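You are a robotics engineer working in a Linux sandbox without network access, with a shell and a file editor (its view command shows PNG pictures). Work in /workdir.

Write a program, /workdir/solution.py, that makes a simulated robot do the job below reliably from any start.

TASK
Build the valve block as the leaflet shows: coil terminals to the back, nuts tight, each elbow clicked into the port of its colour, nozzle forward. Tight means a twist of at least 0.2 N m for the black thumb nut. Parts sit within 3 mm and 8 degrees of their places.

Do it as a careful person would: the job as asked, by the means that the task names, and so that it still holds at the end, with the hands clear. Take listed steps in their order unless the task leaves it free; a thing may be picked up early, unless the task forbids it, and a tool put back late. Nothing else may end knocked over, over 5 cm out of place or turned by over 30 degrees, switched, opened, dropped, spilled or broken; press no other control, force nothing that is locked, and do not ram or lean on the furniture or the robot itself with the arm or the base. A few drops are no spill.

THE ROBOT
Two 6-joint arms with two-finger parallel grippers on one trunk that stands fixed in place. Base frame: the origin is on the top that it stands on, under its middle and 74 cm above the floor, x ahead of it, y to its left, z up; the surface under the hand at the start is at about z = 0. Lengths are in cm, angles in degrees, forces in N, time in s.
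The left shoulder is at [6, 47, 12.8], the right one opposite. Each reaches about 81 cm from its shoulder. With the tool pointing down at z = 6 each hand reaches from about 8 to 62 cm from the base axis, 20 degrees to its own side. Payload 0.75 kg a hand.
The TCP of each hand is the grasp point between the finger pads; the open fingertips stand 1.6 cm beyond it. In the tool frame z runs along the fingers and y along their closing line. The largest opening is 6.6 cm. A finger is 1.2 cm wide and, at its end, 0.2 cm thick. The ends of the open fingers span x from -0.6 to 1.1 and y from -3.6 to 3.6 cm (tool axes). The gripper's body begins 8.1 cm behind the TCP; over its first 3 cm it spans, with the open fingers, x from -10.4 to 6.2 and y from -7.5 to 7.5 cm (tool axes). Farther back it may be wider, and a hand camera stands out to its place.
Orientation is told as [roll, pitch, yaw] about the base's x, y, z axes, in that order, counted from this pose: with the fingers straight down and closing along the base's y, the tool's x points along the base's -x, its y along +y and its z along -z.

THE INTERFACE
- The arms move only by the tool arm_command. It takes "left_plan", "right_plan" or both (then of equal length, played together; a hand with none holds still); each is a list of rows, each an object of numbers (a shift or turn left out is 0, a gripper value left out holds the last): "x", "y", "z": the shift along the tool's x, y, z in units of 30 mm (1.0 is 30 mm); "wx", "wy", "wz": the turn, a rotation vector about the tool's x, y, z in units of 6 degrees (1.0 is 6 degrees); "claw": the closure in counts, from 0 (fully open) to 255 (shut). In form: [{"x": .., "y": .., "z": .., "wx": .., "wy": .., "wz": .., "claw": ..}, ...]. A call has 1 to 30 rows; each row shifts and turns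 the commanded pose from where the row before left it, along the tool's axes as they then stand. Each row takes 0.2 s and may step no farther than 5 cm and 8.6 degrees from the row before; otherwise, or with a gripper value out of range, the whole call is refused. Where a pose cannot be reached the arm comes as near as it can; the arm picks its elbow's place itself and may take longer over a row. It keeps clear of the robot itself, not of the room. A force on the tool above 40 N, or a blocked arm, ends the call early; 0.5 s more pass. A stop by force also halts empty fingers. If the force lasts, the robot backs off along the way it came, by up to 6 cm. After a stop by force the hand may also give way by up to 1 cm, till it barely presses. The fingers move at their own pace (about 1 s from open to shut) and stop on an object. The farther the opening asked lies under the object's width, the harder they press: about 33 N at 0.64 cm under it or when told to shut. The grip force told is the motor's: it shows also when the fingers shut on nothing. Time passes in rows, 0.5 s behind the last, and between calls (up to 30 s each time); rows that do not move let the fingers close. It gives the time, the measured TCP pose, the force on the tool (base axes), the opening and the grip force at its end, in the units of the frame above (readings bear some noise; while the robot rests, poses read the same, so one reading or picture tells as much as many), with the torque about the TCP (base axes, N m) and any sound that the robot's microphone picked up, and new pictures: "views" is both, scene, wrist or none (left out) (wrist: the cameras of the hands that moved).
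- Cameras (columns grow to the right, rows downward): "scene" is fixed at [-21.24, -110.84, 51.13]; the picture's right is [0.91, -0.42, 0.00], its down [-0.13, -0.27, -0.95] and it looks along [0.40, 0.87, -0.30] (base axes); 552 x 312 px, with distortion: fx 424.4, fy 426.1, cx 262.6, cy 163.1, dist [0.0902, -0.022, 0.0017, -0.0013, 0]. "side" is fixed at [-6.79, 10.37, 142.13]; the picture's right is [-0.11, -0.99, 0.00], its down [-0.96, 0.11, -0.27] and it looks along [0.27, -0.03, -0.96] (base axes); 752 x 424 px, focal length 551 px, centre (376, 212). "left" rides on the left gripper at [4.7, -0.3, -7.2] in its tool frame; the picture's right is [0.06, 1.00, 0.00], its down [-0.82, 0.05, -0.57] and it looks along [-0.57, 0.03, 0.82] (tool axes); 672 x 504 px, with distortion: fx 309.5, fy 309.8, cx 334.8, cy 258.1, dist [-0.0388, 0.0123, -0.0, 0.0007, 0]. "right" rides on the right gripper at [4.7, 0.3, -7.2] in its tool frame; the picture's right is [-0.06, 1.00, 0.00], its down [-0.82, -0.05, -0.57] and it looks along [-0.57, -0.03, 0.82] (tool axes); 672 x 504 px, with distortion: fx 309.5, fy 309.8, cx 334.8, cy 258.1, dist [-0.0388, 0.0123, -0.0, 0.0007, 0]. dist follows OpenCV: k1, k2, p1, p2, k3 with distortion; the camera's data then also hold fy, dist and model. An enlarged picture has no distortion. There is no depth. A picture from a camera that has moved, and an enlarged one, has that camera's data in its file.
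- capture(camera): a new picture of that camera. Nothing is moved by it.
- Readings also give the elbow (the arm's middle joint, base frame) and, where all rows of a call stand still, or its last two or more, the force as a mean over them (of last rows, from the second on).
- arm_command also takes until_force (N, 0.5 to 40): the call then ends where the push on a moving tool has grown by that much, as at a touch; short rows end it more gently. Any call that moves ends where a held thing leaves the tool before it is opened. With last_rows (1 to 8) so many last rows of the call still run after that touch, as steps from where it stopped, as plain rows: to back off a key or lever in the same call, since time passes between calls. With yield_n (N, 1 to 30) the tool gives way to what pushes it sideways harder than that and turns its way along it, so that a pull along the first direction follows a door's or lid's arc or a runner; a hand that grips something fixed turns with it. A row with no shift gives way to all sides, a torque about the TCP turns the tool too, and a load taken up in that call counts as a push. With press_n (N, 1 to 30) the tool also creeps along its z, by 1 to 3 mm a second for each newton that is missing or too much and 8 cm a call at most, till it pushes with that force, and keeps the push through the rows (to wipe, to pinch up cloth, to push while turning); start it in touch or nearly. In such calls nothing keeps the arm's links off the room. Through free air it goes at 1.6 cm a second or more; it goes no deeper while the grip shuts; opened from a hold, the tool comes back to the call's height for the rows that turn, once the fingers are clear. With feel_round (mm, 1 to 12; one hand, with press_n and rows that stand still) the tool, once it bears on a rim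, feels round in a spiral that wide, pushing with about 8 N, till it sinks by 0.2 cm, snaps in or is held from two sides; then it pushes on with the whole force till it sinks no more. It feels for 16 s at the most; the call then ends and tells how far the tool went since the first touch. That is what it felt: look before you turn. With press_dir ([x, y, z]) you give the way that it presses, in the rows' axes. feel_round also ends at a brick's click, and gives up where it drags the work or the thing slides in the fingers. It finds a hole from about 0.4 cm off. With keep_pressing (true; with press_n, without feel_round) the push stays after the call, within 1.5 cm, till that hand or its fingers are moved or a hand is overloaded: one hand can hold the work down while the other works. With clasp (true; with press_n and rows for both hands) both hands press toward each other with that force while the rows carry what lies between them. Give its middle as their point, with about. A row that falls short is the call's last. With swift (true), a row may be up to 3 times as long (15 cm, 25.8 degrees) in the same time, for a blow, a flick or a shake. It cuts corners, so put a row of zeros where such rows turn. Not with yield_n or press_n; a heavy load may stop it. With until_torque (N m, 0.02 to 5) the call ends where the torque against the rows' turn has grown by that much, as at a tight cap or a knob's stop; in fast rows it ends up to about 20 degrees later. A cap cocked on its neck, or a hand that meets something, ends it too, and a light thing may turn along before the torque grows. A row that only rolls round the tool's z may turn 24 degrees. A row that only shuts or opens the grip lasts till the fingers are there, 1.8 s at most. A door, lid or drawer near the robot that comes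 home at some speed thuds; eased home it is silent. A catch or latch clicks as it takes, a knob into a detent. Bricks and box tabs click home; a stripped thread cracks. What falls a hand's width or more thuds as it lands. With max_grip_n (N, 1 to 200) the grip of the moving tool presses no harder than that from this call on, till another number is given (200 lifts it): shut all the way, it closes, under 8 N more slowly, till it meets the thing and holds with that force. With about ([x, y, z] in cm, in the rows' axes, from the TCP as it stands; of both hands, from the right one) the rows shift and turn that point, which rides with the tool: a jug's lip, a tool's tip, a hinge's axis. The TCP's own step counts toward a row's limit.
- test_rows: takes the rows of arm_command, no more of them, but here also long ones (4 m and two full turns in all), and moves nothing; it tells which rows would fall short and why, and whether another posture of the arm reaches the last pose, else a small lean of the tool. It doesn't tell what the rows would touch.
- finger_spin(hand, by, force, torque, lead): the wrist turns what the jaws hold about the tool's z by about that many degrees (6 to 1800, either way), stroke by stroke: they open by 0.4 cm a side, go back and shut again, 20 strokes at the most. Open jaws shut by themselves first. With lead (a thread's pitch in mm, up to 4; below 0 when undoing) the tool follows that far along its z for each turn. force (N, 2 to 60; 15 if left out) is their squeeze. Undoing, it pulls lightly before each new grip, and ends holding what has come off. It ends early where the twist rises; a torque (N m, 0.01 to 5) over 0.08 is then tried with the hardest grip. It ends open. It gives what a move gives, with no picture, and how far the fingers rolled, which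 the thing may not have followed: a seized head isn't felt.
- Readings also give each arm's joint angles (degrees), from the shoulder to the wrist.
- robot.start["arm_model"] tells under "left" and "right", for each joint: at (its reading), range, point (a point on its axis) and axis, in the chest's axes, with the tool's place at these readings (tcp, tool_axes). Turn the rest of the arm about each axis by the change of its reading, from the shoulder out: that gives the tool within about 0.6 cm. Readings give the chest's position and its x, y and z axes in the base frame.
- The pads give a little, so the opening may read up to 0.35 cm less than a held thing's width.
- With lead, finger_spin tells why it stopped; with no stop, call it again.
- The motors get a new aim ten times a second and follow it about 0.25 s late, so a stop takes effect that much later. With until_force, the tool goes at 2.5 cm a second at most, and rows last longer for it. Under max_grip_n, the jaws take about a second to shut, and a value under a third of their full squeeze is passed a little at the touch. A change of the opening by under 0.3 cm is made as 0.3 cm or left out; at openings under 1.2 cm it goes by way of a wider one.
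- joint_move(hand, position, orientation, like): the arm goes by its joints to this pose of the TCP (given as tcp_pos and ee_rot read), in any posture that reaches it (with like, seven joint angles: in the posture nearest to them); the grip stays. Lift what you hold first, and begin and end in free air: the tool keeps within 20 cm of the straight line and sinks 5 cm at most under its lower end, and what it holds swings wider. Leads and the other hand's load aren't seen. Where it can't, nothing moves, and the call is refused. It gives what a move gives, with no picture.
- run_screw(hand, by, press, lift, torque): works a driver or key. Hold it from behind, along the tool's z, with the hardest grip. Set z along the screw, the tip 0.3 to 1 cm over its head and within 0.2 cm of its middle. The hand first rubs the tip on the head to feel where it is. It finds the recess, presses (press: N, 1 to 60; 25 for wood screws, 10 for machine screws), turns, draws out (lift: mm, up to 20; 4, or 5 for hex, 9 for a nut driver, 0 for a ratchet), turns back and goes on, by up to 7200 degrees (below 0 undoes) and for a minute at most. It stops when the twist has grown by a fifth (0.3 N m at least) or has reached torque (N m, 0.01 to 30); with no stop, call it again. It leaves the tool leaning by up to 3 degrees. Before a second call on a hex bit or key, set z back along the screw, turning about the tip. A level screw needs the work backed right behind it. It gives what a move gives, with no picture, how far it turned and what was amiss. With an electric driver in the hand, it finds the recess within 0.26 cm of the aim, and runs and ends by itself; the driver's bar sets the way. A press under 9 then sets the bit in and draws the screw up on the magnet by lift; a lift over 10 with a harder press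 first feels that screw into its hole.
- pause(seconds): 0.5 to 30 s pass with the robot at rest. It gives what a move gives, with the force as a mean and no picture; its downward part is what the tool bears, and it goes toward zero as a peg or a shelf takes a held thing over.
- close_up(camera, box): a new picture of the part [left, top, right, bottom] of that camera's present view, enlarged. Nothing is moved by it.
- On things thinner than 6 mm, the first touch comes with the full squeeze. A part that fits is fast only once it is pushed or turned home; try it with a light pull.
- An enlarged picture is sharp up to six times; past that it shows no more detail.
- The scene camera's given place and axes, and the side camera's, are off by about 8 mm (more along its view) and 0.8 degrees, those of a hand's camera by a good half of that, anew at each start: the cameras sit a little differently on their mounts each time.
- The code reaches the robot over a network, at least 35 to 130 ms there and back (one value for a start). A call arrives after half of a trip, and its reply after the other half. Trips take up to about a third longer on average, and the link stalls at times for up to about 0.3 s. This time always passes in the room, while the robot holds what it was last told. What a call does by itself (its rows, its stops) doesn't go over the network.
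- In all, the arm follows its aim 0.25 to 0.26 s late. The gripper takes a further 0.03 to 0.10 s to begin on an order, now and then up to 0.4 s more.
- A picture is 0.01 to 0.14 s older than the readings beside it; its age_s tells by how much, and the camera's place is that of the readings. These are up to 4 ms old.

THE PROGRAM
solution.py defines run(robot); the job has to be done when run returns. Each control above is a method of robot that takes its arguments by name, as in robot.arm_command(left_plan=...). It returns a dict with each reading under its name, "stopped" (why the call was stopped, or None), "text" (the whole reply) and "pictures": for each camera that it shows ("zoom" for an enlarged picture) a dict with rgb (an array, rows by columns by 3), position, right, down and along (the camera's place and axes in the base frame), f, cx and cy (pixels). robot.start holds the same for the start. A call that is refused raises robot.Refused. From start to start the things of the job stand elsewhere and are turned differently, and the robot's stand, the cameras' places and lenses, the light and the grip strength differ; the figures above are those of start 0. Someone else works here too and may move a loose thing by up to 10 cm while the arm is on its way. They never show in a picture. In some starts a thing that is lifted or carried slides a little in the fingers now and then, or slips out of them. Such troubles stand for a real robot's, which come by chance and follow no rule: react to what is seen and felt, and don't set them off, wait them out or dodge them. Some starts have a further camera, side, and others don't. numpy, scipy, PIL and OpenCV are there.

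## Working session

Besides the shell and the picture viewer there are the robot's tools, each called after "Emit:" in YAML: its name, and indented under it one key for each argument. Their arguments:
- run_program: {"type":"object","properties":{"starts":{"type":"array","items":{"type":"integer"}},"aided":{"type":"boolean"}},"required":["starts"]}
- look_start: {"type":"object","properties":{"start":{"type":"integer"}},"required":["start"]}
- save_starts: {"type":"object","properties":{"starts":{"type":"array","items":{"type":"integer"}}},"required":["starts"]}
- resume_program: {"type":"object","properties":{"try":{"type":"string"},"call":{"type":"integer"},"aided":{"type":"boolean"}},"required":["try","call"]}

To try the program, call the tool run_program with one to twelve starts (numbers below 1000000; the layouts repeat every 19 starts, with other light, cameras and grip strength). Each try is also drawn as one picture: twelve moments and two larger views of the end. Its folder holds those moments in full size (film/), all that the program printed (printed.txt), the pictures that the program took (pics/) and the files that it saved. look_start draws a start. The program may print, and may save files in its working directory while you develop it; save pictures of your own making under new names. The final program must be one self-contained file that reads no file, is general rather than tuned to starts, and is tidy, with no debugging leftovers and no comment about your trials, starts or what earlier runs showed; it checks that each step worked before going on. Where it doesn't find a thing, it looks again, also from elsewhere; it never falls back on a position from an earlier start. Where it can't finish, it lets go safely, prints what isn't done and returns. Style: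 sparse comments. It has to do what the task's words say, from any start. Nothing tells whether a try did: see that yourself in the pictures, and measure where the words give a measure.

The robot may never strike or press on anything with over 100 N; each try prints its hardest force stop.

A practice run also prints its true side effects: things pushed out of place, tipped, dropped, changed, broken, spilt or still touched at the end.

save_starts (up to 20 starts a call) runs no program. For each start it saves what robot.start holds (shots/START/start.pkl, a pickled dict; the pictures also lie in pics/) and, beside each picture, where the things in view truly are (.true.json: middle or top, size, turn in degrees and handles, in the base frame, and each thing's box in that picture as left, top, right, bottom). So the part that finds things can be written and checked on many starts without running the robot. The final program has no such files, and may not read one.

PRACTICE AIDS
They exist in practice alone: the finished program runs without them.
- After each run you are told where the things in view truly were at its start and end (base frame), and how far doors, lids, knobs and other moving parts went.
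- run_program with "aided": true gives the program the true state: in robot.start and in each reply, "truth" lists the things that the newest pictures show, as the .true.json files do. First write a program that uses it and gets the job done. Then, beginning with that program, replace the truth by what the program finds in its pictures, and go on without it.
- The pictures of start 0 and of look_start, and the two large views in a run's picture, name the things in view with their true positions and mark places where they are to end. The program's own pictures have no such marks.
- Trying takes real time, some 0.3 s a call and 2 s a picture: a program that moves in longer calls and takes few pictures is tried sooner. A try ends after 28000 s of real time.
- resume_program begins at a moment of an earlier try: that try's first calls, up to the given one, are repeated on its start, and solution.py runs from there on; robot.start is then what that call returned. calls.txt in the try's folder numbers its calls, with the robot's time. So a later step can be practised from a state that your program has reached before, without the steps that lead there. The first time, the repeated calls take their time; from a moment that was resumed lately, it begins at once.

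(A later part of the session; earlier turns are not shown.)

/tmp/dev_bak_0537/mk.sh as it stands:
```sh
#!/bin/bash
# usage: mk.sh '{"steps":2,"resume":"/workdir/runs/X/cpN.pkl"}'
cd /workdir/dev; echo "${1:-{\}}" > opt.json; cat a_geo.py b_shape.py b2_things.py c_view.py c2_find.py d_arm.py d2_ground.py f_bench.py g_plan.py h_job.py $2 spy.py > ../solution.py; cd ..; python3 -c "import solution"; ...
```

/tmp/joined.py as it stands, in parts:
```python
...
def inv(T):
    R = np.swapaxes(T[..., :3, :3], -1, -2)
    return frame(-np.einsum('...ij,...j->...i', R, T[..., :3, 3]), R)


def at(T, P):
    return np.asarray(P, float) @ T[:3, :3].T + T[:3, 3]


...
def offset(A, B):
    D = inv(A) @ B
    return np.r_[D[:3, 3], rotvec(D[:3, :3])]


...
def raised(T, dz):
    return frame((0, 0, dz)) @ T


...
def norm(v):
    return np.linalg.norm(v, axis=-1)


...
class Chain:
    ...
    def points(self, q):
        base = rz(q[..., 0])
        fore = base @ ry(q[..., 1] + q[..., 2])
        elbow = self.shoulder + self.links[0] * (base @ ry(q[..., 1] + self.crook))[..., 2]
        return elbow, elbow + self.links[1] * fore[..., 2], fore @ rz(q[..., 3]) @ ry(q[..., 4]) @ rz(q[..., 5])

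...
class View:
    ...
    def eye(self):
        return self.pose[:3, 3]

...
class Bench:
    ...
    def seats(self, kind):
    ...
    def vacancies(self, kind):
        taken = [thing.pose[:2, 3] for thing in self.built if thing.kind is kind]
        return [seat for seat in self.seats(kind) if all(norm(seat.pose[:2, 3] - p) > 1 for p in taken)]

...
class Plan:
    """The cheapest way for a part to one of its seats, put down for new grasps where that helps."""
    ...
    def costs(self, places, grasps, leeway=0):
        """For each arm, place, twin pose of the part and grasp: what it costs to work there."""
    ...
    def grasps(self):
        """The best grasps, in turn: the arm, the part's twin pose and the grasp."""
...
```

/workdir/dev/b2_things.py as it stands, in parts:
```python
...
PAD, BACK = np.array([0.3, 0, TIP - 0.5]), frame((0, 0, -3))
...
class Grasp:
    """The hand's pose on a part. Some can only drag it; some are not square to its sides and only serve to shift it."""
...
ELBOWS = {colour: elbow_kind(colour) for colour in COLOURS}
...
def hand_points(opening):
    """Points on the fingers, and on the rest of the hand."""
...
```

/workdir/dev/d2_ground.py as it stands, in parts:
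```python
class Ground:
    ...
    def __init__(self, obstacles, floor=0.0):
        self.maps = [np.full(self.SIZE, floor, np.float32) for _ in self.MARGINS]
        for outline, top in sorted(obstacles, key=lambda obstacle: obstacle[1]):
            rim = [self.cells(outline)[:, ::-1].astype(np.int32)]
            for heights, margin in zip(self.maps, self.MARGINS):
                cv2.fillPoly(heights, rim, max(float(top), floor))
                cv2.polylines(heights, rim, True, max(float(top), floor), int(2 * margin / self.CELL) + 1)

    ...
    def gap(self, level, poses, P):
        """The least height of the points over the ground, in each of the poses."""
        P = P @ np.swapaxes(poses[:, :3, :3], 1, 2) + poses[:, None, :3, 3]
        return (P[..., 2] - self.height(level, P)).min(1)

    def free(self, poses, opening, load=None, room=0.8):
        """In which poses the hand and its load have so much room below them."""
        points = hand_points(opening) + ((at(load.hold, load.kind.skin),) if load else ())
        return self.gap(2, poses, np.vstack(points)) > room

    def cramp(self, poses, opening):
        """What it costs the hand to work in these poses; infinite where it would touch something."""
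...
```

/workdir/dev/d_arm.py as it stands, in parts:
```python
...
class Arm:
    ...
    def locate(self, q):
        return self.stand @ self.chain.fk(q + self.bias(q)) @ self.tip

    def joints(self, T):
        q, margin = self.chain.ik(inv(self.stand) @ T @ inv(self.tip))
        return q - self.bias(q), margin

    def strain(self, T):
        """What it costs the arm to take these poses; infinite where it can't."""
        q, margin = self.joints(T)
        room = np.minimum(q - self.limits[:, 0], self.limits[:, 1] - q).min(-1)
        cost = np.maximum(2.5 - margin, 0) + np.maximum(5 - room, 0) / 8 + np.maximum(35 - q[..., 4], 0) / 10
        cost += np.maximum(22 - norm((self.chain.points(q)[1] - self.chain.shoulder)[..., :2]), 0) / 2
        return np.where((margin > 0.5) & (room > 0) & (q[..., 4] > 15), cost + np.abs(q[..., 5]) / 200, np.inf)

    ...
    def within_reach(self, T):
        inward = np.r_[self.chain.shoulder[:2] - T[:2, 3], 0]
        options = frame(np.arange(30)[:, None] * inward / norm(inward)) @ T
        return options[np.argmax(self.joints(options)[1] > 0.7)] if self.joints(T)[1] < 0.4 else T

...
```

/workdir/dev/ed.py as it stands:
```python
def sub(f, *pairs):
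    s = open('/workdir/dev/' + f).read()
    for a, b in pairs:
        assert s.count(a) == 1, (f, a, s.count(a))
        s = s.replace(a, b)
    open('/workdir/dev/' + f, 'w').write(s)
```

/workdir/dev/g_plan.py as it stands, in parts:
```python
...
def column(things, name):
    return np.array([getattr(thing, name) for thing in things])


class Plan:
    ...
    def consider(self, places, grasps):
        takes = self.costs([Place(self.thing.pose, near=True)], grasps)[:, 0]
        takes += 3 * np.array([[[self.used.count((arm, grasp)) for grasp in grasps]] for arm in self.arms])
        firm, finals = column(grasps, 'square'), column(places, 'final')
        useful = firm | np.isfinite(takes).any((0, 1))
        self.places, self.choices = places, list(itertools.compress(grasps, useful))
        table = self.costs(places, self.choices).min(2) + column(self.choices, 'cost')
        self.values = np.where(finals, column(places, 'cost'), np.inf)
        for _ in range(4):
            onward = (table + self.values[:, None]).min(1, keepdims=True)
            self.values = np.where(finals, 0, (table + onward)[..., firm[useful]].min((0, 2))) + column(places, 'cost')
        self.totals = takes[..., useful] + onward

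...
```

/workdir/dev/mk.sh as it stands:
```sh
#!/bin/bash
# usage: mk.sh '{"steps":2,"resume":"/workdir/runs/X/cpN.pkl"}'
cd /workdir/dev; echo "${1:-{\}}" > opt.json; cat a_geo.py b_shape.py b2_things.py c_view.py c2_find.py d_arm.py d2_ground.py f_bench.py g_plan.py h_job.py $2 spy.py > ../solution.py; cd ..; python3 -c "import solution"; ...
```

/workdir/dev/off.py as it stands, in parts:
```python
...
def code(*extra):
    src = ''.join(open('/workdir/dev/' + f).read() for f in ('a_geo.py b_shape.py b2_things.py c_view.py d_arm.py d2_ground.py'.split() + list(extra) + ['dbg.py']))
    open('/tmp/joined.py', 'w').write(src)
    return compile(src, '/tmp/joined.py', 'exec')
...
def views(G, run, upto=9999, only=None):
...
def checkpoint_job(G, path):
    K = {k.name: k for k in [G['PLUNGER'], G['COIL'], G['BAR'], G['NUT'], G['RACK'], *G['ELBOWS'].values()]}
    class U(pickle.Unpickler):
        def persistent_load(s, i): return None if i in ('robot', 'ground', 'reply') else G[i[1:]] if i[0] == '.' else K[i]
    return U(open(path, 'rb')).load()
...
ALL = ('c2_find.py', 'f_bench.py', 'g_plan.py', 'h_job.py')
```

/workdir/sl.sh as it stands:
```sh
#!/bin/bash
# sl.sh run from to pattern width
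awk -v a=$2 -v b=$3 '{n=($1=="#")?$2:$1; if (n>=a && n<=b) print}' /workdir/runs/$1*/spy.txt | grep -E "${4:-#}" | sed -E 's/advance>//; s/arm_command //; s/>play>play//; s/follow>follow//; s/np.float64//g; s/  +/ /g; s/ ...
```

```bash
cd /workdir; ./sl.sh 064 856 867 '.' 420; ./sl.sh 064 882 893 'test_rows' 420;  ./sl.sh 064 909 918 'test_rows' 420; grep -c "test_rows" runs/064_start208/spy.txt; grep "test_rows" runs/064_start208/spy.txt | grep -v "reach" | head -3 | cut -c1-400
```

```text
856 1421.3 build>fit_all>attempt>pick>travel> {'right_plan': 2} [27.19, -33.81, 6.87] [1.6, -6.2, 28.7] [2.0, -0.2, 1.3] 3.37 
 # 856 pick right cost 1.65 tilt 5.0 width 1.6 3.4 True True
857 None build>fit_all>attempt>pick>look>look close_up {'camera': 'right'} 
 # 857 hover 0.94 [ 0.07 0.06 0. 0.01 0.22 0.34 -0. ]
858 1422.7 build>fit_all>attempt>pick>move> {'right_plan': 3} [27.24, -33.56, 5.71] [2.3, -6.1, 28.7] [1.1, 0.8, 2.3] 3.37 
859 1423.7 build>fit_all>attempt>pick>settle {'right_plan': 2} [27.35, -33.58, 5.96] [2.1, -6.9, 29.8] [1.5, 2.7, -1.3] 3.37 
860 1425.2 build>fit_all>attempt>pick>move> {'right_plan': 5} [27.55, -33.81, 3.94] [1.8, -6.2, 29.2] [1.3, 0.8, 1.9] 3.37 
861 1426.2 build>fit_all>attempt>pick>settle {'right_plan': 2} [27.61, -33.75, 4.19] [1.9, -6.8, 28.7] [3.3, 0.3, -1.0] 3.37 
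862 1427.4 build>fit_all>attempt>pick>grip {'right_plan': 1} [27.54, -33.66, 4.27] [1.8, -6.9, 29.0] [3.8, 2.1, -0.1] 1.48 
 # 862 gripped [ 0.06 -0.19 -0.03 0.12 -0.29 0.36] 1.48 1.6 [ 3.8 2.1 -0.1]
863 1429.5 build>fit_all>attempt>lift>move> {'right_plan': 5, 'until_force': 20} [27.25, -33.84, 7.15] [2.0, -6.5, 29.2] [-0.1, 0.5, -3.9] 1.48 
864 None build>fit_all>attempt>sight_load>look>look close_up {'camera': 'right'} 
 # 864 in hand 0.84 [ 0.04 0.01 0.03 -0.72 0.52 0.4 0. ]
865 None build>fit_all>attempt>put>travel>route test_rows {'right_plan': 10} every row is in reach
866 1435.7 build>fit_all>attempt>put>travel> {'right_plan': 9} [27.45, -33.46, 7.02] [1.2, -7.6, 29.7] [0.0, -0.1, 2.2] 1.48 
 # 866 put stop [ 27.42 -34.21 1.92] 1.3 2
867 None build>fit_all>attempt>put>sight_load>look>look close_up {'camera': 'right'} 
 # 867 in hand 0.84 [-0. -0. 0.01 -0.17 0.04 0. 0. ]
891 None build>fit_all>attempt>put>travel>route test_rows {'right_plan': 10} every row is in reach
916 None build>fit_all>attempt>put>travel>route test_rows {'right_plan': 10} every row is in reach
289
```

```bash
cd /workdir/dev; cat off.py; cat t46.py | head -40; ls ../runs/064_start208/*.pkl | tail -n 30 | tr '\n' ' '
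```

```text
"""Offline helpers: load the code and recorded data."""
import glob, json, pickle, sys, os, time
def code(*extra):
    src = ''.join(open('/workdir/dev/' + f).read() for f in ('a_geo.py b_shape.py b2_things.py c_view.py d_arm.py d2_ground.py'.split() + list(extra) + ['dbg.py']))
    open('/tmp/joined.py', 'w').write(src)
    return compile(src, '/tmp/joined.py', 'exec')
def folder(s):
    return '/workdir/runs/%03d_start%d/' % (14 if s == 0 else 15 if s < 10 else 16, s)
def truth(s):
    T = {}
    for f in glob.glob('/workdir/shots/%d/pics/*.true.json' % s):
        for t in json.load(open(f))['things']:
            T[(t['name'], tuple(t['centre']))] = t
    return [T[k] for k in sorted(T)]
class Fake:
    def __init__(self, s):
        self.start = pickle.load(open(folder(s) + 'spy.pkl', 'rb'))[2]
def logs(s):
    return pickle.load(open(folder(s) + 'log.pkl', 'rb'))
def note(*a): print('  #', *a)
def world(G, s, tags=('survey', 'cal', 'fingers')):
    C = pickle.load(open('/workdir/dev/cal.pkl', 'rb'))[s]
    job = G['Job'](Fake(s)); job.block = C['block']; job.ports = G['COLOURS']; arms = {a.side: a for a in job.arms}; job.views = []
    for a in job.arms: a.errors, a.tip = C['errors'][a.side]
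    for l in logs(s):
        if l['tag'] in tags:
            v = G['View'](l['pic']); v.q, v.opening, v.arm, v.tag = l['q'], l['opening'], arms[l['side']], l['tag']; job.views.append(v.arm.register(v))
    return job
def views(G, run, upto=9999, only=None):
    f = open(sorted(glob.glob('/workdir/runs/%s*' % run.rstrip('/')))[0] + '/views.pkl', 'rb'); out = {}
    while True:
        try: l = pickle.load(f)
        except EOFError: return out
        if l["n"] > upto: return out
        if only is not None and l['n'] not in only: continue
        if 'fits' in l: out[l['n']].fits = l['fits']; continue
        import cv2
        T = l['pose']; v = G['View'](dict(rgb=cv2.imdecode(l['jpg'], 1), f=l['f'], cx=l['centre'][0], cy=l['centre'][1], position=T[:3, 3], right=T[:3, 0], down=T[:3, 1], along=T[:3, 2]))
        v.hand, v.opening, v.q, v.side = l['hand'], l['opening'], l['q'], l['side']
        v.screens = [(v.hand, s) for s in G['fingers'](v.opening) + G['finger_roots'](v.opening)]; out[l['n']] = v
def checkpoint_job(G, path):
    K = {k.name: k for k in [G['PLUNGER'], G['COIL'], G['BAR'], G['NUT'], G['RACK'], *G['ELBOWS'].values()]}
    class U(pickle.Unpickler):
        def persistent_load(s, i): return None if i in ('robot', 'ground', 'reply') else G[i[1:]] if i[0] == '.' else K[i]
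    return U(open(path, 'rb')).load()
def survey(G, run, upto=None):
    """The job of a run after its survey, and the views of that survey."""
    d = sorted(glob.glob('/workdir/runs/%s*' % run.rstrip('/')))[0]
    n = min(int(os.path.basename(p)[2:-4]) for p in glob.glob(d + '/cp*.pkl'))
    job = checkpoint_job(G, d + '/cp%d.pkl' % n); arms = {a.side: a for a in job.arms}
    V = [v for k, v in views(G, run, n).items() if k <= n]
    for v in V: v.arm = arms[v.side]; v.arm.register(v)
    return job, V
ALL = ('c2_find.py', 'f_bench.py', 'g_plan.py', 'h_job.py')
from off import *
exec(code(*ALL))
for k in PLUNGER,COIL,BAR,NUT,ELBOWS['red']: print(k.name,len(k.points),len(k.skin))
S=BAR.skin
for z in (0,0.04):
  for sx in (1,-1):
    s=S[(S[:,2]<z+0.1)&(S[:,0]*sx>0.7)];print(z,sx,len(s),np.diff(np.sort(s[:,1])).max())
print(BAR.points.round(2).tolist())
../runs/064_start208/cp1313.pkl ../runs/064_start208/cp139.pkl ../runs/064_start208/cp1402.pkl ../runs/064_start208/cp172.pkl ../runs/064_start208/cp204.pkl ../runs/064_start208/cp236.pkl ../runs/064_start208/cp299.pkl ../runs/064_start208/cp333.pkl ../runs/064_start208/cp361.pkl ../runs/064_start208/cp379.pkl ../runs/064_start208/cp406.pkl ../runs/064_start208/cp434.pkl ../runs/064_start208/cp460.pkl ../runs/064_start208/cp515.pkl ../runs/064_start208/cp569.pkl ../runs/064_start208/cp590.pkl ../runs/064_start208/cp616.pkl ../runs/064_start208/cp657.pkl ../runs/064_start208/cp681.pkl ../runs/064_start208/cp710.pkl ../runs/064_start208/cp742.pkl ../runs/064_start208/cp76.pkl ../runs/064_start208/cp774.pkl ../runs/064_start208/cp803.pkl ../runs/064_start208/cp824.pkl ../runs/064_start208/cp853.pkl ../runs/064_start208/cp880.pkl ../runs/064_start208/cp907.pkl ../runs/064_start208/cp932.pkl ../runs/064_start208/views.pkl 
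```

```bash
cd /workdir/dev; cat > t47.py <<'E'
from off import *
import numpy as np
np.set_printoptions(precision=2, suppress=True, linewidth=200)
exec(code(*ALL))
job = checkpoint_job(globals(), '/workdir/runs/064_start208/cp853.pkl')
b = job.bench
print([(t.kind.name, t.middle) for t in b.loose])
kind = ELBOWS['blue']
thing = [t for t in b.loose if t.kind is kind and t.left][0]
plan = Plan(job.arms, b, thing, [], False)
ground = b.ground(floor=3)
print(plan.cost, len(plan.places))
arm, pose, grasp = next(plan.grasps())
print(arm.side, offset(np.eye(4), grasp.hand))
arm.q = arm.joints(raised(pose @ grasp.hand, 3))[0]; arm.opening = 1.48
arm.load = grasp
print(plan.costs(plan.seats, [grasp], 8).ravel())
place = plan.seats[0]
goal = raised(place.pose, place.depth + 1.5) @ grasp.hand
print('q now', arm.q, 'q goal', arm.joints(goal))
for height in np.arange(min(arm.pose[2, 3], goal[2, 3]), 36, 1.5):
    up, over = (arm.within_reach(raised(T, max(height - T[2, 3], 0))) for T in (arm.pose, goal))
    across = np.linspace(arm.joints(up)[0], arm.joints(over)[0], 50)
    P = arm.locate(across)
    f = ground.free(P, 1.48, arm.load, 2)
    tips, body = hand_points(1.48)
    print(height.round(1), ''.join('.' if x else 'X' for x in f), ground.gap(2, P, body).min().round(1), ground.gap(2, P, tips).min().round(1))
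i = np.argmin(ground.gap(2, P, body)); X = at(P[i], body); j = np.argmin(X[:, 2] - ground.height(2, X)); print(i, X[j], body[j], ground.height(2, X)[j])
E
python3 t47.py
```

```text
[('plunger', array([27.121, 18.759,  1.375])), ('blue elbow', array([ 26.73 , -34.61 ,   2.171]))]
1.6457403369704942 1
right [  0.203   0.      2.122   0.    175.      0.   ]
[  inf 1.605]
q now [ 30.617 -15.398 138.331   2.457  50.346   0.062] q goal (array([74.878, 16.995, 96.   , -2.679, 64.11 , 76.268]), np.float64(15.946263264240656))
7.0 XXXXXXXXXXXXXXXXXXXXX..............XXXXXXXXXXXXXXX 4.8 -1.8
8.5 XXXXX...............................XXXXXXXXXXXXXX 5.3 -1.1
10.0 .....................................XXXXXXXXXXXX. 6.8 0.4
11.5 ......................................XXXXXXXXXXX. 8.3 1.9
13.0 ........................................XXXXXXX... 9.8 3.4
14.5 .................................................. 11.3 4.9
16.0 .................................................. 12.8 6.5
17.5 .................................................. 14.3 8.0
19.0 .................................................. 15.8 9.5
20.5 .................................................. 17.3 11.0
22.0 .................................................. 18.8 12.5
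23.5 .................................................. 20.3 14.0
25.0 .................................................. 21.8 15.5
26.5 .................................................. 23.3 17.0
28.0 .................................................. 24.8 18.5
29.5 .................................................. 26.3 20.0
31.0 .................................................. 27.8 21.5
32.5 .................................................. 29.3 23.0
34.0 .................................................. 30.8 24.6
35.5 .................................................. 32.3 26.1
49 [20.691 -9.082 40.734] [-2.4  -2.94 -5.  ] 8.4
```

```bash
cd /workdir/dev; cat > t48.py <<'E'
from off import *
import numpy as np
np.set_printoptions(precision=2, suppress=True, linewidth=200)
exec(code(*ALL))
job = checkpoint_job(globals(), '/workdir/runs/064_start208/cp853.pkl')
b = job.bench
kind = ELBOWS['blue']
thing = [t for t in b.loose if t.kind is kind and t.left][0]
plan = Plan(job.arms, b, thing, [], False)
ground = b.ground(floor=3)
arm = job.arms[1]
V = views(globals(), '064', 1130, only={864, 890, 915, 1001, 1002, 1000, 1119})
place = plan.seats[0]
for n, v in V.items():
    if not hasattr(v, 'fits'): continue
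    hand = inv(v.fits[0]) @ v.hand
    load = Grasp(kind, hand, 1.6, 0)
    H = place.pose @ hand
    print(n, offset(np.eye(4), hand), plan.costs(plan.seats, [load], 8).ravel(), [arm.joints(T)[0][0].round(2) for T in (H, H @ BACK, raised(H, 2))], plan.ground.cramp(np.array([H, H @ BACK]), 2.0))
print(arm.limits)
for g in kind.grasps:
    c = plan.costs(plan.seats, [g]).ravel()
    if np.isfinite(c).any():
        H = place.pose @ g.hand
        print(g.width, offset(np.eye(4), g.hand), c, [[a.joints(T)[0][0].round(2) for T in (H, H @ BACK)] for a in job.arms])
E
python3 t48.py; grep -n "WAIST" *.py | head; grep -rn "WAIST" bak/solution_0[2-5]*.py | head -20
```

```text
864 [  0.168   0.011   2.189  -0.562 174.193  -1.122] [inf inf] [np.float64(75.38), np.float64(75.79), np.float64(75.38)] [0.5 0. ]
890 [  0.193  -0.004   2.196  -0.31  174.289  -0.188] [inf inf] [np.float64(75.23), np.float64(75.63), np.float64(75.23)] [0.5 0. ]
915 [   0.37    -0.006    2.01    -0.369 -179.996    0.216] [inf inf] [np.float64(72.41), np.float64(72.41), np.float64(72.41)] [inf  0.]
1001 [   0.3     -0.017    2.062   -0.217 -174.661   -0.55 ] [inf inf] [np.float64(70.07), np.float64(69.71), np.float64(70.07)] [inf 0.5]
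1119 [   0.306    0.       1.896    0.088 -170.014    0.285] [inf inf] [np.float64(68.17), np.float64(67.54), np.float64(68.17)] [inf 0.5]
[[ -63.    75.5]
 [ -99.    65. ]
 [   7.   173. ]
 [-170.   170. ]
 [-100.   121. ]
 [-170.   170. ]]
1.6 [  0.203   0.      2.122   0.    175.      0.   ] [  inf 1.605] [[np.float64(-78.97), np.float64(-79.24)], [np.float64(74.88), np.float64(75.22)]]
1.6 [  -0.203   -0.       2.122 -179.829   -0.       7.851] [  inf 5.259] [[np.float64(-75.58), np.float64(-75.31)], [np.float64(71.12), np.float64(70.79)]]
1.6 [ -0.3  -0.    2.1 180.    0.    0. ] [  inf 3.708] [[np.float64(-77.43), np.float64(-77.43)], [np.float64(73.47), np.float64(73.47)]]
d_arm.py:8:    WAIST = -75.5, 63  # farther round, the arm would meet its own foot
d_arm.py:18:        self.limits[0] = sorted(np.multiply(self.WAIST, self.sign))
662:    WAIST = -75.5, 63  # farther round, the arm would meet its own foot
672:        self.limits[0] = sorted(np.multiply(self.WAIST, self.sign))
```

```bash
cd /workdir/dev; cat >> t48.py <<'E'
print('----')
g = [g for g in kind.grasps if g.width == 1.6]
for gr in g:
    H = place.pose @ gr.hand
    if H[2, 2] < -0.9:
        tips, body = hand_points(2.0)
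        out = []
        for lv, P in ((0, tips), (1, body)):
            X = at(H, P); gap = X[:, 2] - plan.ground.height(lv, X); j = gap.argmin(); out.append((gap[j].round(2), P[j], at(inv(b.block), X[j]), plan.ground.height(lv, X)[j]))
        print(offset(np.eye(4), gr.hand), [a.joints(H)[0][0].round(1) for a in job.arms], out)
print([(t.kind.name, at(inv(b.block), t.middle)) for t in b.built])
print(b.block, b.fixed[-1][0], [(o.min(0), o.max(0)) for o, _ in b.boxes])
E
python3 t48.py | sed -n '/----/,$p' | sed 's/np.float64//g; s/np.float32//g; s/array//g; s/  */ /g'
```

```text
----
[ 0.203 0. 2.122 0. 175. 0. ] [(-79.0), (74.9)] [((0.46), ([0.8, 1. , 1.6]), ([-2.905, -5. , 3.458]), (3.0)), ((2.11), ([-2.4, -3.2, -5. ]), ([-0.292, -9.2 , 10.312]), (8.2))]
[ -0.395 -0. 2.07 179.829 0. 7.851] [(-79.3), (75.9)] [((0.46), ([-0.22, 1. , 1.6 ]), ([-2.924, -7. , 3.457]), (3.0)), ((2.14), ([ 3.3, 3.2, -5. ]), ([ 0.007, -9.2 , 10.338]), (8.2))]
[ 0.395 0. 2.07 -0. -175. -0. ] [(-75.2), (70.2)] [((-0.3), ([-1.83 , -3.092, -3. ]), ([ 0.029, -9.092, 7.899]), (8.2)), ((1.44), ([-2.4, -3.2, -5. ]), ([ 0.771, -9.2 , 9.841]), (8.4))]
[ -0.203 -0. 2.122 -179.829 -0. 7.851] [(-75.6), (71.1)] [((0.46), ([0.8, 1. , 1.6]), ([-1.995, -7. , 3.458]), (3.0)), ((1.42), ([ 3.3, 3.2, -5. ]), ([ 1.07 , -9.2 , 9.815]), (8.4))]
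[ -0.094 0. 2.136 0. 160. 0. ] [(-84.6), (82.2)] [((0.36), ([0.8, 1. , 1.6]), ([-2.749, -5. , 3.359]), (3.0)), ((5.19), ([ 0.4, 3.2, -5. ]), ([-4.63 , -2.8 , 9.698]), (4.51))]
[ -0.658 -0. 1.931 177.265 0. 31.257] [(-84.9), (83.1)] [((0.35), ([-0.22, 1. , 1.6 ]), ([-2.768, -7. , 3.352]), (3.0)), ((5.09), ([-11.4, -2.4, -12.3]), ([-18.027, -3.6 , 12.59 ]), (7.5))]
[ 0.104 0. 2.135 0. 170. 0. ] [(-80.9), (77.3)] [((0.42), ([0.8, 1. , 1.6]), ([-2.856, -5. , 3.421]), (3.0)), ((2.28), ([-2.4, -3.2, -5. ]), ([-0.85 , -9.2 , 10.476]), (8.2))]
[ -0.486 -0. 2.031 179.315 0. 15.688] [(-81.2), (78.3)] [((0.42), ([-0.22, 1. , 1.6 ]), ([-2.875, -7. , 3.417]), (3.0)), ((2.33), ([ 3.3, 3.2, -5. ]), ([-0.555, -9.2 , 10.528]), (8.2))]
[ 0.3 0. 2.1 0. 180. 0. ] [(-77.1), (72.5)] [((-0.1), ([-1.83 , -3.092, -3. ]), ([-0.32 , -9.092, 8.1 ]), (8.2)), ((1.7), ([-2.4, -3.2, -5. ]), ([ 0.25, -9.2 , 10.1 ]), (8.4))]
[ -0.3 -0. 2.1 180. 0. 0. ] [(-77.4), (73.5)] [((0.5), ([-0.22, 1. , 1.6 ]), ([-2.97, -7. , 3.5 ]), (3.0)), ((1.7), ([ 3.3, 3.2, -5. ]), ([ 0.55, -9.2 , 10.1 ]), (8.4))]
[ 0.486 0. 2.031 -0. -170. -0. ] [(-73.4), (67.9)] [((-1.46), ([-1.48 , -2.672, -2. ]), ([-0.159, -8.672, 6.744]), (8.2)), ((1.14), ([-2.4, -3.2, -5. ]), ([ 1.268, -9.2 , 9.538]), (8.4))]
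[ -0.104 -0. 2.135 -179.315 -0. 15.688] [(-73.8), (68.8)] [((-0.41), ([ 1.72 , 3.092, -3. ]), ([-0.34 , -9.092, 7.791]), (8.2)), ((1.09), ([ 3.3, 3.2, -5. ]), ([ 1.564, -9.2 , 9.486]), (8.4))]
[ 0.658 0. 1.931 -0. -160. -0. ] [(-70.0), (63.7)] [((-1.9), ([-1.48 , -2.672, -2. ]), ([ 0.283, -8.672, 6.304]), (8.2)), ((0.61), ([-2.4, -3.2, -5. ]), ([ 2.173, -9.2 , 8.809]), (8.2))]
[ 0.094 -0. 2.136 -177.265 -0. 31.257] [(-70.3), (64.6)] [((-0.83), ([ 1.72 , 3.092, -3. ]), ([ 0.287, -9.092, 7.367]), (8.2)), ((0.51), ([ 3.3, 3.2, -5. ]), ([ 2.455, -9.2 , 8.706]), (8.2))]
[('plunger', ([0.856, 6. , 4.475])), ('plunger', ([ 0.856, -6. , 4.475])), ('plunger', ([0.856, 2. , 4.475])), ('plunger', ([ 0.856, -2. , 4.475])), ('coil', ([1.106, 6. , 4.4 ])), ('coil', ([1.106, 2. , 4.4 ])), ('coil', ([ 1.106, -2. , 4.4 ])), ('coil', ([ 1.106, -6. , 4.4 ])), ('bar', ([ 0.856, -0. , 6.25 ])), ('nut', ([ 0.856, -9.6 , 7.45 ])), ('nut', ([0.856, 9.6 , 7.45 ])), ('red elbow', ([-3.25, 6. , 3.25])), ('yellow elbow', ([-3.25, 2. , 3.25])), ('green elbow', ([-3.25, -2. , 3.25]))]
[[ 1. 0.004 0. 21.022]
 [-0.004 1. 0. -0.143]
 [ 0. 0. 1. 0. ]
 [ 0. 0. 0. 1. ]] [[ 1. -0.022 0. 35.401]
 [ 0.022 1. 0. 0.972]
 [ 0. 0. 1. 0. ]
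 [ 0. 0. 0. 1. ]] [(([ 35., -65.]), ([79.8, 64.8]))]
```

```bash
cd /workdir/dev; cat > /tmp/e.py <<'E'
from ed import sub
sub('d_arm.py', ("""        cost = np.maximum(2.5 - margin, 0) + np.maximum(5 - room, 0) / 8 + np.maximum(35 - q[..., 4], 0) / 10
        cost += np.maximum(22 - norm((self.chain.points(q)[1] - self.chain.shoulder)[..., :2]), 0) / 2
""", """        cost = np.maximum(2.5 - margin, 0) + np.interp(room, (0, 1.5, 5), (4, 0.45, 0))
        cost += np.maximum(35 - q[..., 4], 0) / 10
        cost += np.maximum(22 - norm((self.chain.points(q)[1] - self.chain.shoulder)[..., :2]), 0) / 2
"""))
sub('g_plan.py', ("""        takes += 3 * np.array([[[self.used.count((arm, grasp)) for grasp in grasps]] for arm in self.arms])
""", ""),
("""        self.values = np.where(finals, column(places, 'cost'), np.inf)
""", """        tries = np.array([[[self.used.count((arm, grasp)) for grasp in self.choices]] for arm in self.arms])
        self.values = np.where(finals, column(places, 'cost'), np.inf)
"""),
(""".min(1, keepdims=True)
""", """.min(1, keepdims=True) + 3 * tries
"""))
E
PYTHONPATH=. python3 /tmp/e.py; sed -n '/def consider/,/def cost/p' g_plan.py
cat > t49.py <<'E'
from off import *
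import numpy as np
np.set_printoptions(precision=2, suppress=True, linewidth=200)
exec(code(*ALL))
for cp in (569, 657, 742, 803, 853):
    job = checkpoint_job(globals(), '/workdir/runs/064_start208/cp%d.pkl' % cp)
    b = job.bench
    kind = [k for k in ELBOWS.values() if b.vacancies(k)][0]
    thing = [t for t in b.loose if t.kind is kind][0]
    plan = Plan(job.arms, b, thing, [], False)
    print(cp, kind.name, plan.cost)
    C = plan.costs(plan.seats, kind.grasps)[:, 0, 0]
    for a, g in np.argwhere(np.isfinite(C)):
        print('   ', a, kind.grasps[g].width, offset(np.eye(4), kind.grasps[g].hand), C[a, g].round(2), job.arms[a].joints(plan.seats[0].pose @ kind.grasps[g].hand)[0])
E
python3 t49.py
```

```text
    def consider(self, places, grasps):
        takes = self.costs([Place(self.thing.pose, near=True)], grasps)[:, 0]
        firm, finals = column(grasps, 'square'), column(places, 'final')
        useful = firm | np.isfinite(takes).any((0, 1))
        self.places, self.choices = places, list(itertools.compress(grasps, useful))
        table = self.costs(places, self.choices).min(2) + column(self.choices, 'cost')
        tries = np.array([[[self.used.count((arm, grasp)) for grasp in self.choices]] for arm in self.arms])
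        self.values = np.where(finals, column(places, 'cost'), np.inf)
        for _ in range(4):
            onward = (table + self.values[:, None]).min(1, keepdims=True) + 3 * tries
            self.values = np.where(finals, 0, (table + onward)[..., firm[useful]].min((0, 2))) + column(places, 'cost')
        self.totals = takes[..., useful] + onward

    @property
    def cost(self):
569 red elbow 25.89574235761057
    0 1.6 [  -0.203   -0.       2.122 -179.829   -0.       7.851] 5.31 [-71.491  21.865  94.657  -4.171  64.199 111.79 ]
    0 1.6 [ -0.3  -0.    2.1 180.    0.    0. ] 3.76 [-73.798  20.866  96.135   1.044  61.993 107.207]
    1 1.6 [  -0.203   -0.       2.122 -179.829   -0.       7.851] 7.96 [  74.993   43.64    56.413    7.563   79.42  -106.611]
657 yellow elbow 18.989991190207757
    0 1.6 [   0.395    0.       2.07    -0.    -175.      -0.   ] 1.53 [-72.686  28.719  83.285  -4.04   68.598 -69.824]
    0 1.6 [  -0.203   -0.       2.122 -179.829   -0.       7.851] 3.42 [-73.073  28.483  83.627  -4.056  68.461 109.805]
    0 1.6 [  0.3   0.    2.1   0.  180.    0. ] 3.24 [-74.812  27.691  84.839   1.044  66.46  -73.806]
    0 1.6 [ -0.3  -0.    2.1 180.    0.    0. ] 6.34 [-75.21   27.501  85.163   1.044  66.327 105.796]
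    0 1.6 [   0.486    0.       2.031   -0.    -170.      -0.   ] 4.01 [-70.626  29.983  81.637  -8.848  71.064 -66.232]
    0 1.6 [  -0.104   -0.       2.135 -179.315   -0.      15.688] 3.28 [-70.999  29.704  81.996  -8.879  70.925 113.424]
    1 1.6 [   0.395    0.       2.07    -0.    -175.      -0.   ] 1.59 [73.078 34.997 72.205  7.656 72.463 70.853]
    1 1.6 [  -0.203   -0.       2.122 -179.829   -0.       7.851] 3.51 [  73.899   34.873   72.299    7.677   72.424 -108.332]
    1 1.6 [  0.3   0.    2.1   0.  180.    0. ] 3.88 [75.082 33.976 73.786  2.65  70.469 74.311]
    1 1.6 [   0.486    0.       2.031   -0.    -170.      -0.   ] 4.08 [71.132 36.252 70.513 12.451 74.763 67.734]
    1 1.6 [  -0.104   -0.       2.135 -179.315   -0.      15.688] 3.39 [  71.934   36.041   70.641   12.497   74.713 -111.474]
742 green elbow 13.506497196229285
    0 1.6 [   0.395    0.       2.07    -0.    -175.      -0.   ] 1.85 [-74.058  36.127  70.338  -3.924  74.    -71.687]
    0 1.6 [  -0.203   -0.       2.122 -179.829   -0.       7.851] 4.52 [-74.419  35.879  70.72   -3.937  73.836 107.968]
    0 1.6 [   0.486    0.       2.031   -0.    -170.      -0.   ] 3.56 [-72.134  37.433  68.503  -8.682  76.42  -68.693]
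    0 1.6 [  -0.104   -0.       2.135 -179.315   -0.      15.688] 3.45 [-72.484  37.141  68.909  -8.709  76.25  110.987]
    1 1.6 [   0.395    0.       2.07    -0.    -175.      -0.   ] 1.41 [71.738 27.709 84.865  7.78  67.227 69.025]
    1 1.6 [  -0.203   -0.       2.122 -179.829   -0.       7.851] 3.36 [  72.625   27.558   84.991    7.806   67.178 -110.098]
    1 1.6 [  0.3   0.    2.1   0.  180.    0. ] 1.3 [73.894 26.715 86.313  2.651 65.206 73.118]
    1 1.6 [ -0.3  -0.    2.1 180.    0.    0. ] 5.36 [  74.796   26.66    86.406    2.651   65.168 -105.98 ]
    1 1.6 [   0.486    0.       2.031   -0.    -170.      -0.   ] 3.33 [69.65  28.94  83.328 12.632 69.585 65.314]
    1 1.6 [  -0.104   -0.       2.135 -179.315   -0.      15.688] 3.22 [  70.514   28.698   83.484   12.688   69.53  -113.84 ]
803 blue elbow 20.061696300601167
    1 1.6 [  0.203   0.      2.122   0.    175.      0.   ] 4.36 [74.881 19.365 98.465 -2.91  59.298 76.781]
    1 1.6 [  -0.203   -0.       2.122 -179.829   -0.       7.851] 5.26 [  71.123   20.962   95.912    7.931   63.    -112.008]
    1 1.6 [ -0.3  -0.    2.1 180.    0.    0. ] 3.72 [  73.472   20.043   97.28     2.653   60.914 -107.307]
853 blue elbow 4.40265027840553
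    1 1.6 [  0.203   0.      2.122   0.    175.      0.   ] 4.36 [74.881 19.365 98.465 -2.91  59.298 76.781]
    1 1.6 [  -0.203   -0.       2.122 -179.829   -0.       7.851] 5.26 [  71.123   20.962   95.912    7.931   63.    -112.008]
    1 1.6 [ -0.3  -0.    2.1 180.    0.    0. ] 3.72 [  73.472   20.043   97.28     2.653   60.914 -107.307]
```

```bash
cd /workdir/dev; ./mk.sh '{"resume":"/workdir/runs/064_start208/cp853.pkl"}'; sed -n 848,856p ../runs/064_start208/calls.txt
```

```text
848 1408.3 s arm_command
849 1409.5 s arm_command
850 1410.7 s arm_command
851 1411.7 s arm_command
852 1413.3 s arm_command
853 1413.4 s close_up
854 1413.8 s test_rows
855 1420.4 s arm_command
856 1421.3 s arm_command
```

Emit:
resume_program:
  try: "064_start208"
  call: 852

```text
start 208: the program ran to its end; ended at 1546 s after 82 calls; force stops 0; side effects: none; picture: runs/065_start208/film.png
truly, at the start (base frame, cm): valve plunger middle [10.5, 20.3, 1.4], turned -61.0 degrees; valve coil middle [19.5, 21.9, 1.4], turned 44.0 degrees; valve plunger middle [28.7, 11.3, 1.4], turned 133.0 degrees; valve coil middle [39.7, 27.6, 1.4], turned -136.0 degrees; valve plunger middle [23.5, 35.2, 1.4], turned 153.0 degrees; valve coil middle [4.5, 12.2, 1.4], turned -140.0 degrees; valve plunger middle [29.5, -6.3, 1.4], turned -28.0 degrees; valve coil middle [12.2, 31.6, 1.4], turned -138.0 degrees; clamp bar middle [8.0, -5.1, 0.5], turned -87.0 degrees; red hose elbow middle [26.2, -17.4, 1.3], turned 163.0 degrees; yellow hose elbow middle [29.4, -11.8, 0.8], turned 5.0 degrees; green hose elbow middle [35.8, -26.0, 0.8], turned 5.0 degrees; blue hose elbow middle [20.9, -24.2, 0.8], turned -69.0 degrees; black thumb nut middle [13.7, -0.8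, 0.8], turned 53.0 degrees; black thumb nut middle [12.2, -28.9, 0.8], turned 102.0 degrees; leaflet middle [44.5, 1.2, 13.3], turned -89.0 degrees
truly, at the end (base frame, cm): valve plunger middle [21.9, 6.0, 4.4], turned -79.0 degrees; valve coil middle [22.2, -2.0, 4.4], turned -90.0 degrees; valve plunger middle [21.9, -2.0, 4.4], turned -124.0 degrees; valve coil middle [22.2, 2.0, 4.4], turned -91.0 degrees; valve plunger middle [21.9, 2.0, 4.4], turned 168.0 degrees; valve coil middle [22.2, -6.0, 4.4], turned -90.0 degrees; valve plunger middle [21.9, -5.9, 4.4], turned -146.0 degrees; valve coil middle [22.2, 6.0, 4.4], turned -91.0 degrees; clamp bar middle [21.9, 0.1, 6.2], turned -90.0 degrees; red hose elbow middle [17.8, 6.0, 3.3], turned -90.0 degrees; yellow hose elbow middle [17.8, 2.0, 3.3], turned -90.0 degrees; green hose elbow middle [17.8, -2.0, 3.3], turned -90.0 degrees; blue hose elbow middle [17.8, -6.0, 3.3], turned -90.0 degrees; black thumb nut middle [21.9, -9.6, 7.5], turned 97.0 degrees; black thumb nut middle [21.9, 9.6, 7.4], turned -170.0 degrees; air fitting middle [38.2, 52.2, 1.2], turned -94.0 degrees
The valve block is built.
933 calls; 0 events:
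```

```bash
cd /workdir; ./sl.sh 065 800 1230 '#' 200 | grep -E "checkpoint|pick|put|left|inspect|TROUBLE|push"; cd dev; ./mk.sh '{}'
```

```text
 # 853 === checkpoint blue elbow
 # 856 pick right cost 4.4 tilt 5.0 width 1.6 3.4 True True
 # 868 put stop [ 27.47 -25.41 1.93] 1.3 2
 # 884 left blue elbow 0.97 [0.03 0.09] [-0.01 0. 0.03 0.33 0.07 0.09 -0. ] [0.97]
 # 884 === checkpoint blue elbow
 # 887 pick right cost 3.8 tilt 0.0 width 1.6 3.4 True True
 # 898 put final [18.55 -6.13 3. ] 1.4 0.0
 # 908 push 14 [-0.1 2.6 13.2] [18.25 -6.13 5.29]
 # 909 push 20 [-1.4 -2.8 18. ] [18.25 -6.13 5.27]
 # 910 push 25 [ 0.2 5.5 22.7] [18.24 -6.13 5.26]
 # 911 push 29 [ 1.6 2.7 29.5] [18.24 -6.16 5.14]
 # 918 left blue elbow 0.77 [0.01 0.01] [-0.01 0.02 0.01 0.78 0.21 0.01 -0. ] [0.77 0.77 0.38 0.3 0.39 0.4 0.44 0.32 0.31 0.41 0.43 0.38 0.29 0.38 0.39 0.48 0.29 0.39 0.77]
 # 923 left red elbow 0.69 [ 0.14 -0.52] [ 0.01 -0.04 -0.26 -0.19 0.31 -0.52 0.01] [0.69 0.69 0.34 0.23 0.3 0.4 0.38 0.39 0.3 0.36 0.36 0.26 0.35 0.34 0.36 0.41 0.38 0.37 0.69]
 # 926 left yellow elbow 0.72 [0.21 0.29] [-0.02 0.02 -0.19 0.56 0.05 0.29 0.01] [0.72 0.72 0.31 0.25 0.26 0.41 0.35 0.37 0.33 0.39 0.42 0.37 0.32 0.39 0.42 0.44 0.28 0.28 0.73]
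 # 931 left green elbow 0.85 [0.03 0.87] [-0.01 0.05 0.03 1.46 0.26 0.87 0. ] [0.85 0.85 0.85 0.31 0.38 0.48 0.47 0.41 0.31 0.52 0.52 0.52 0.25 0.4 0.52 0.52 0.41 0.31 0.85]
```

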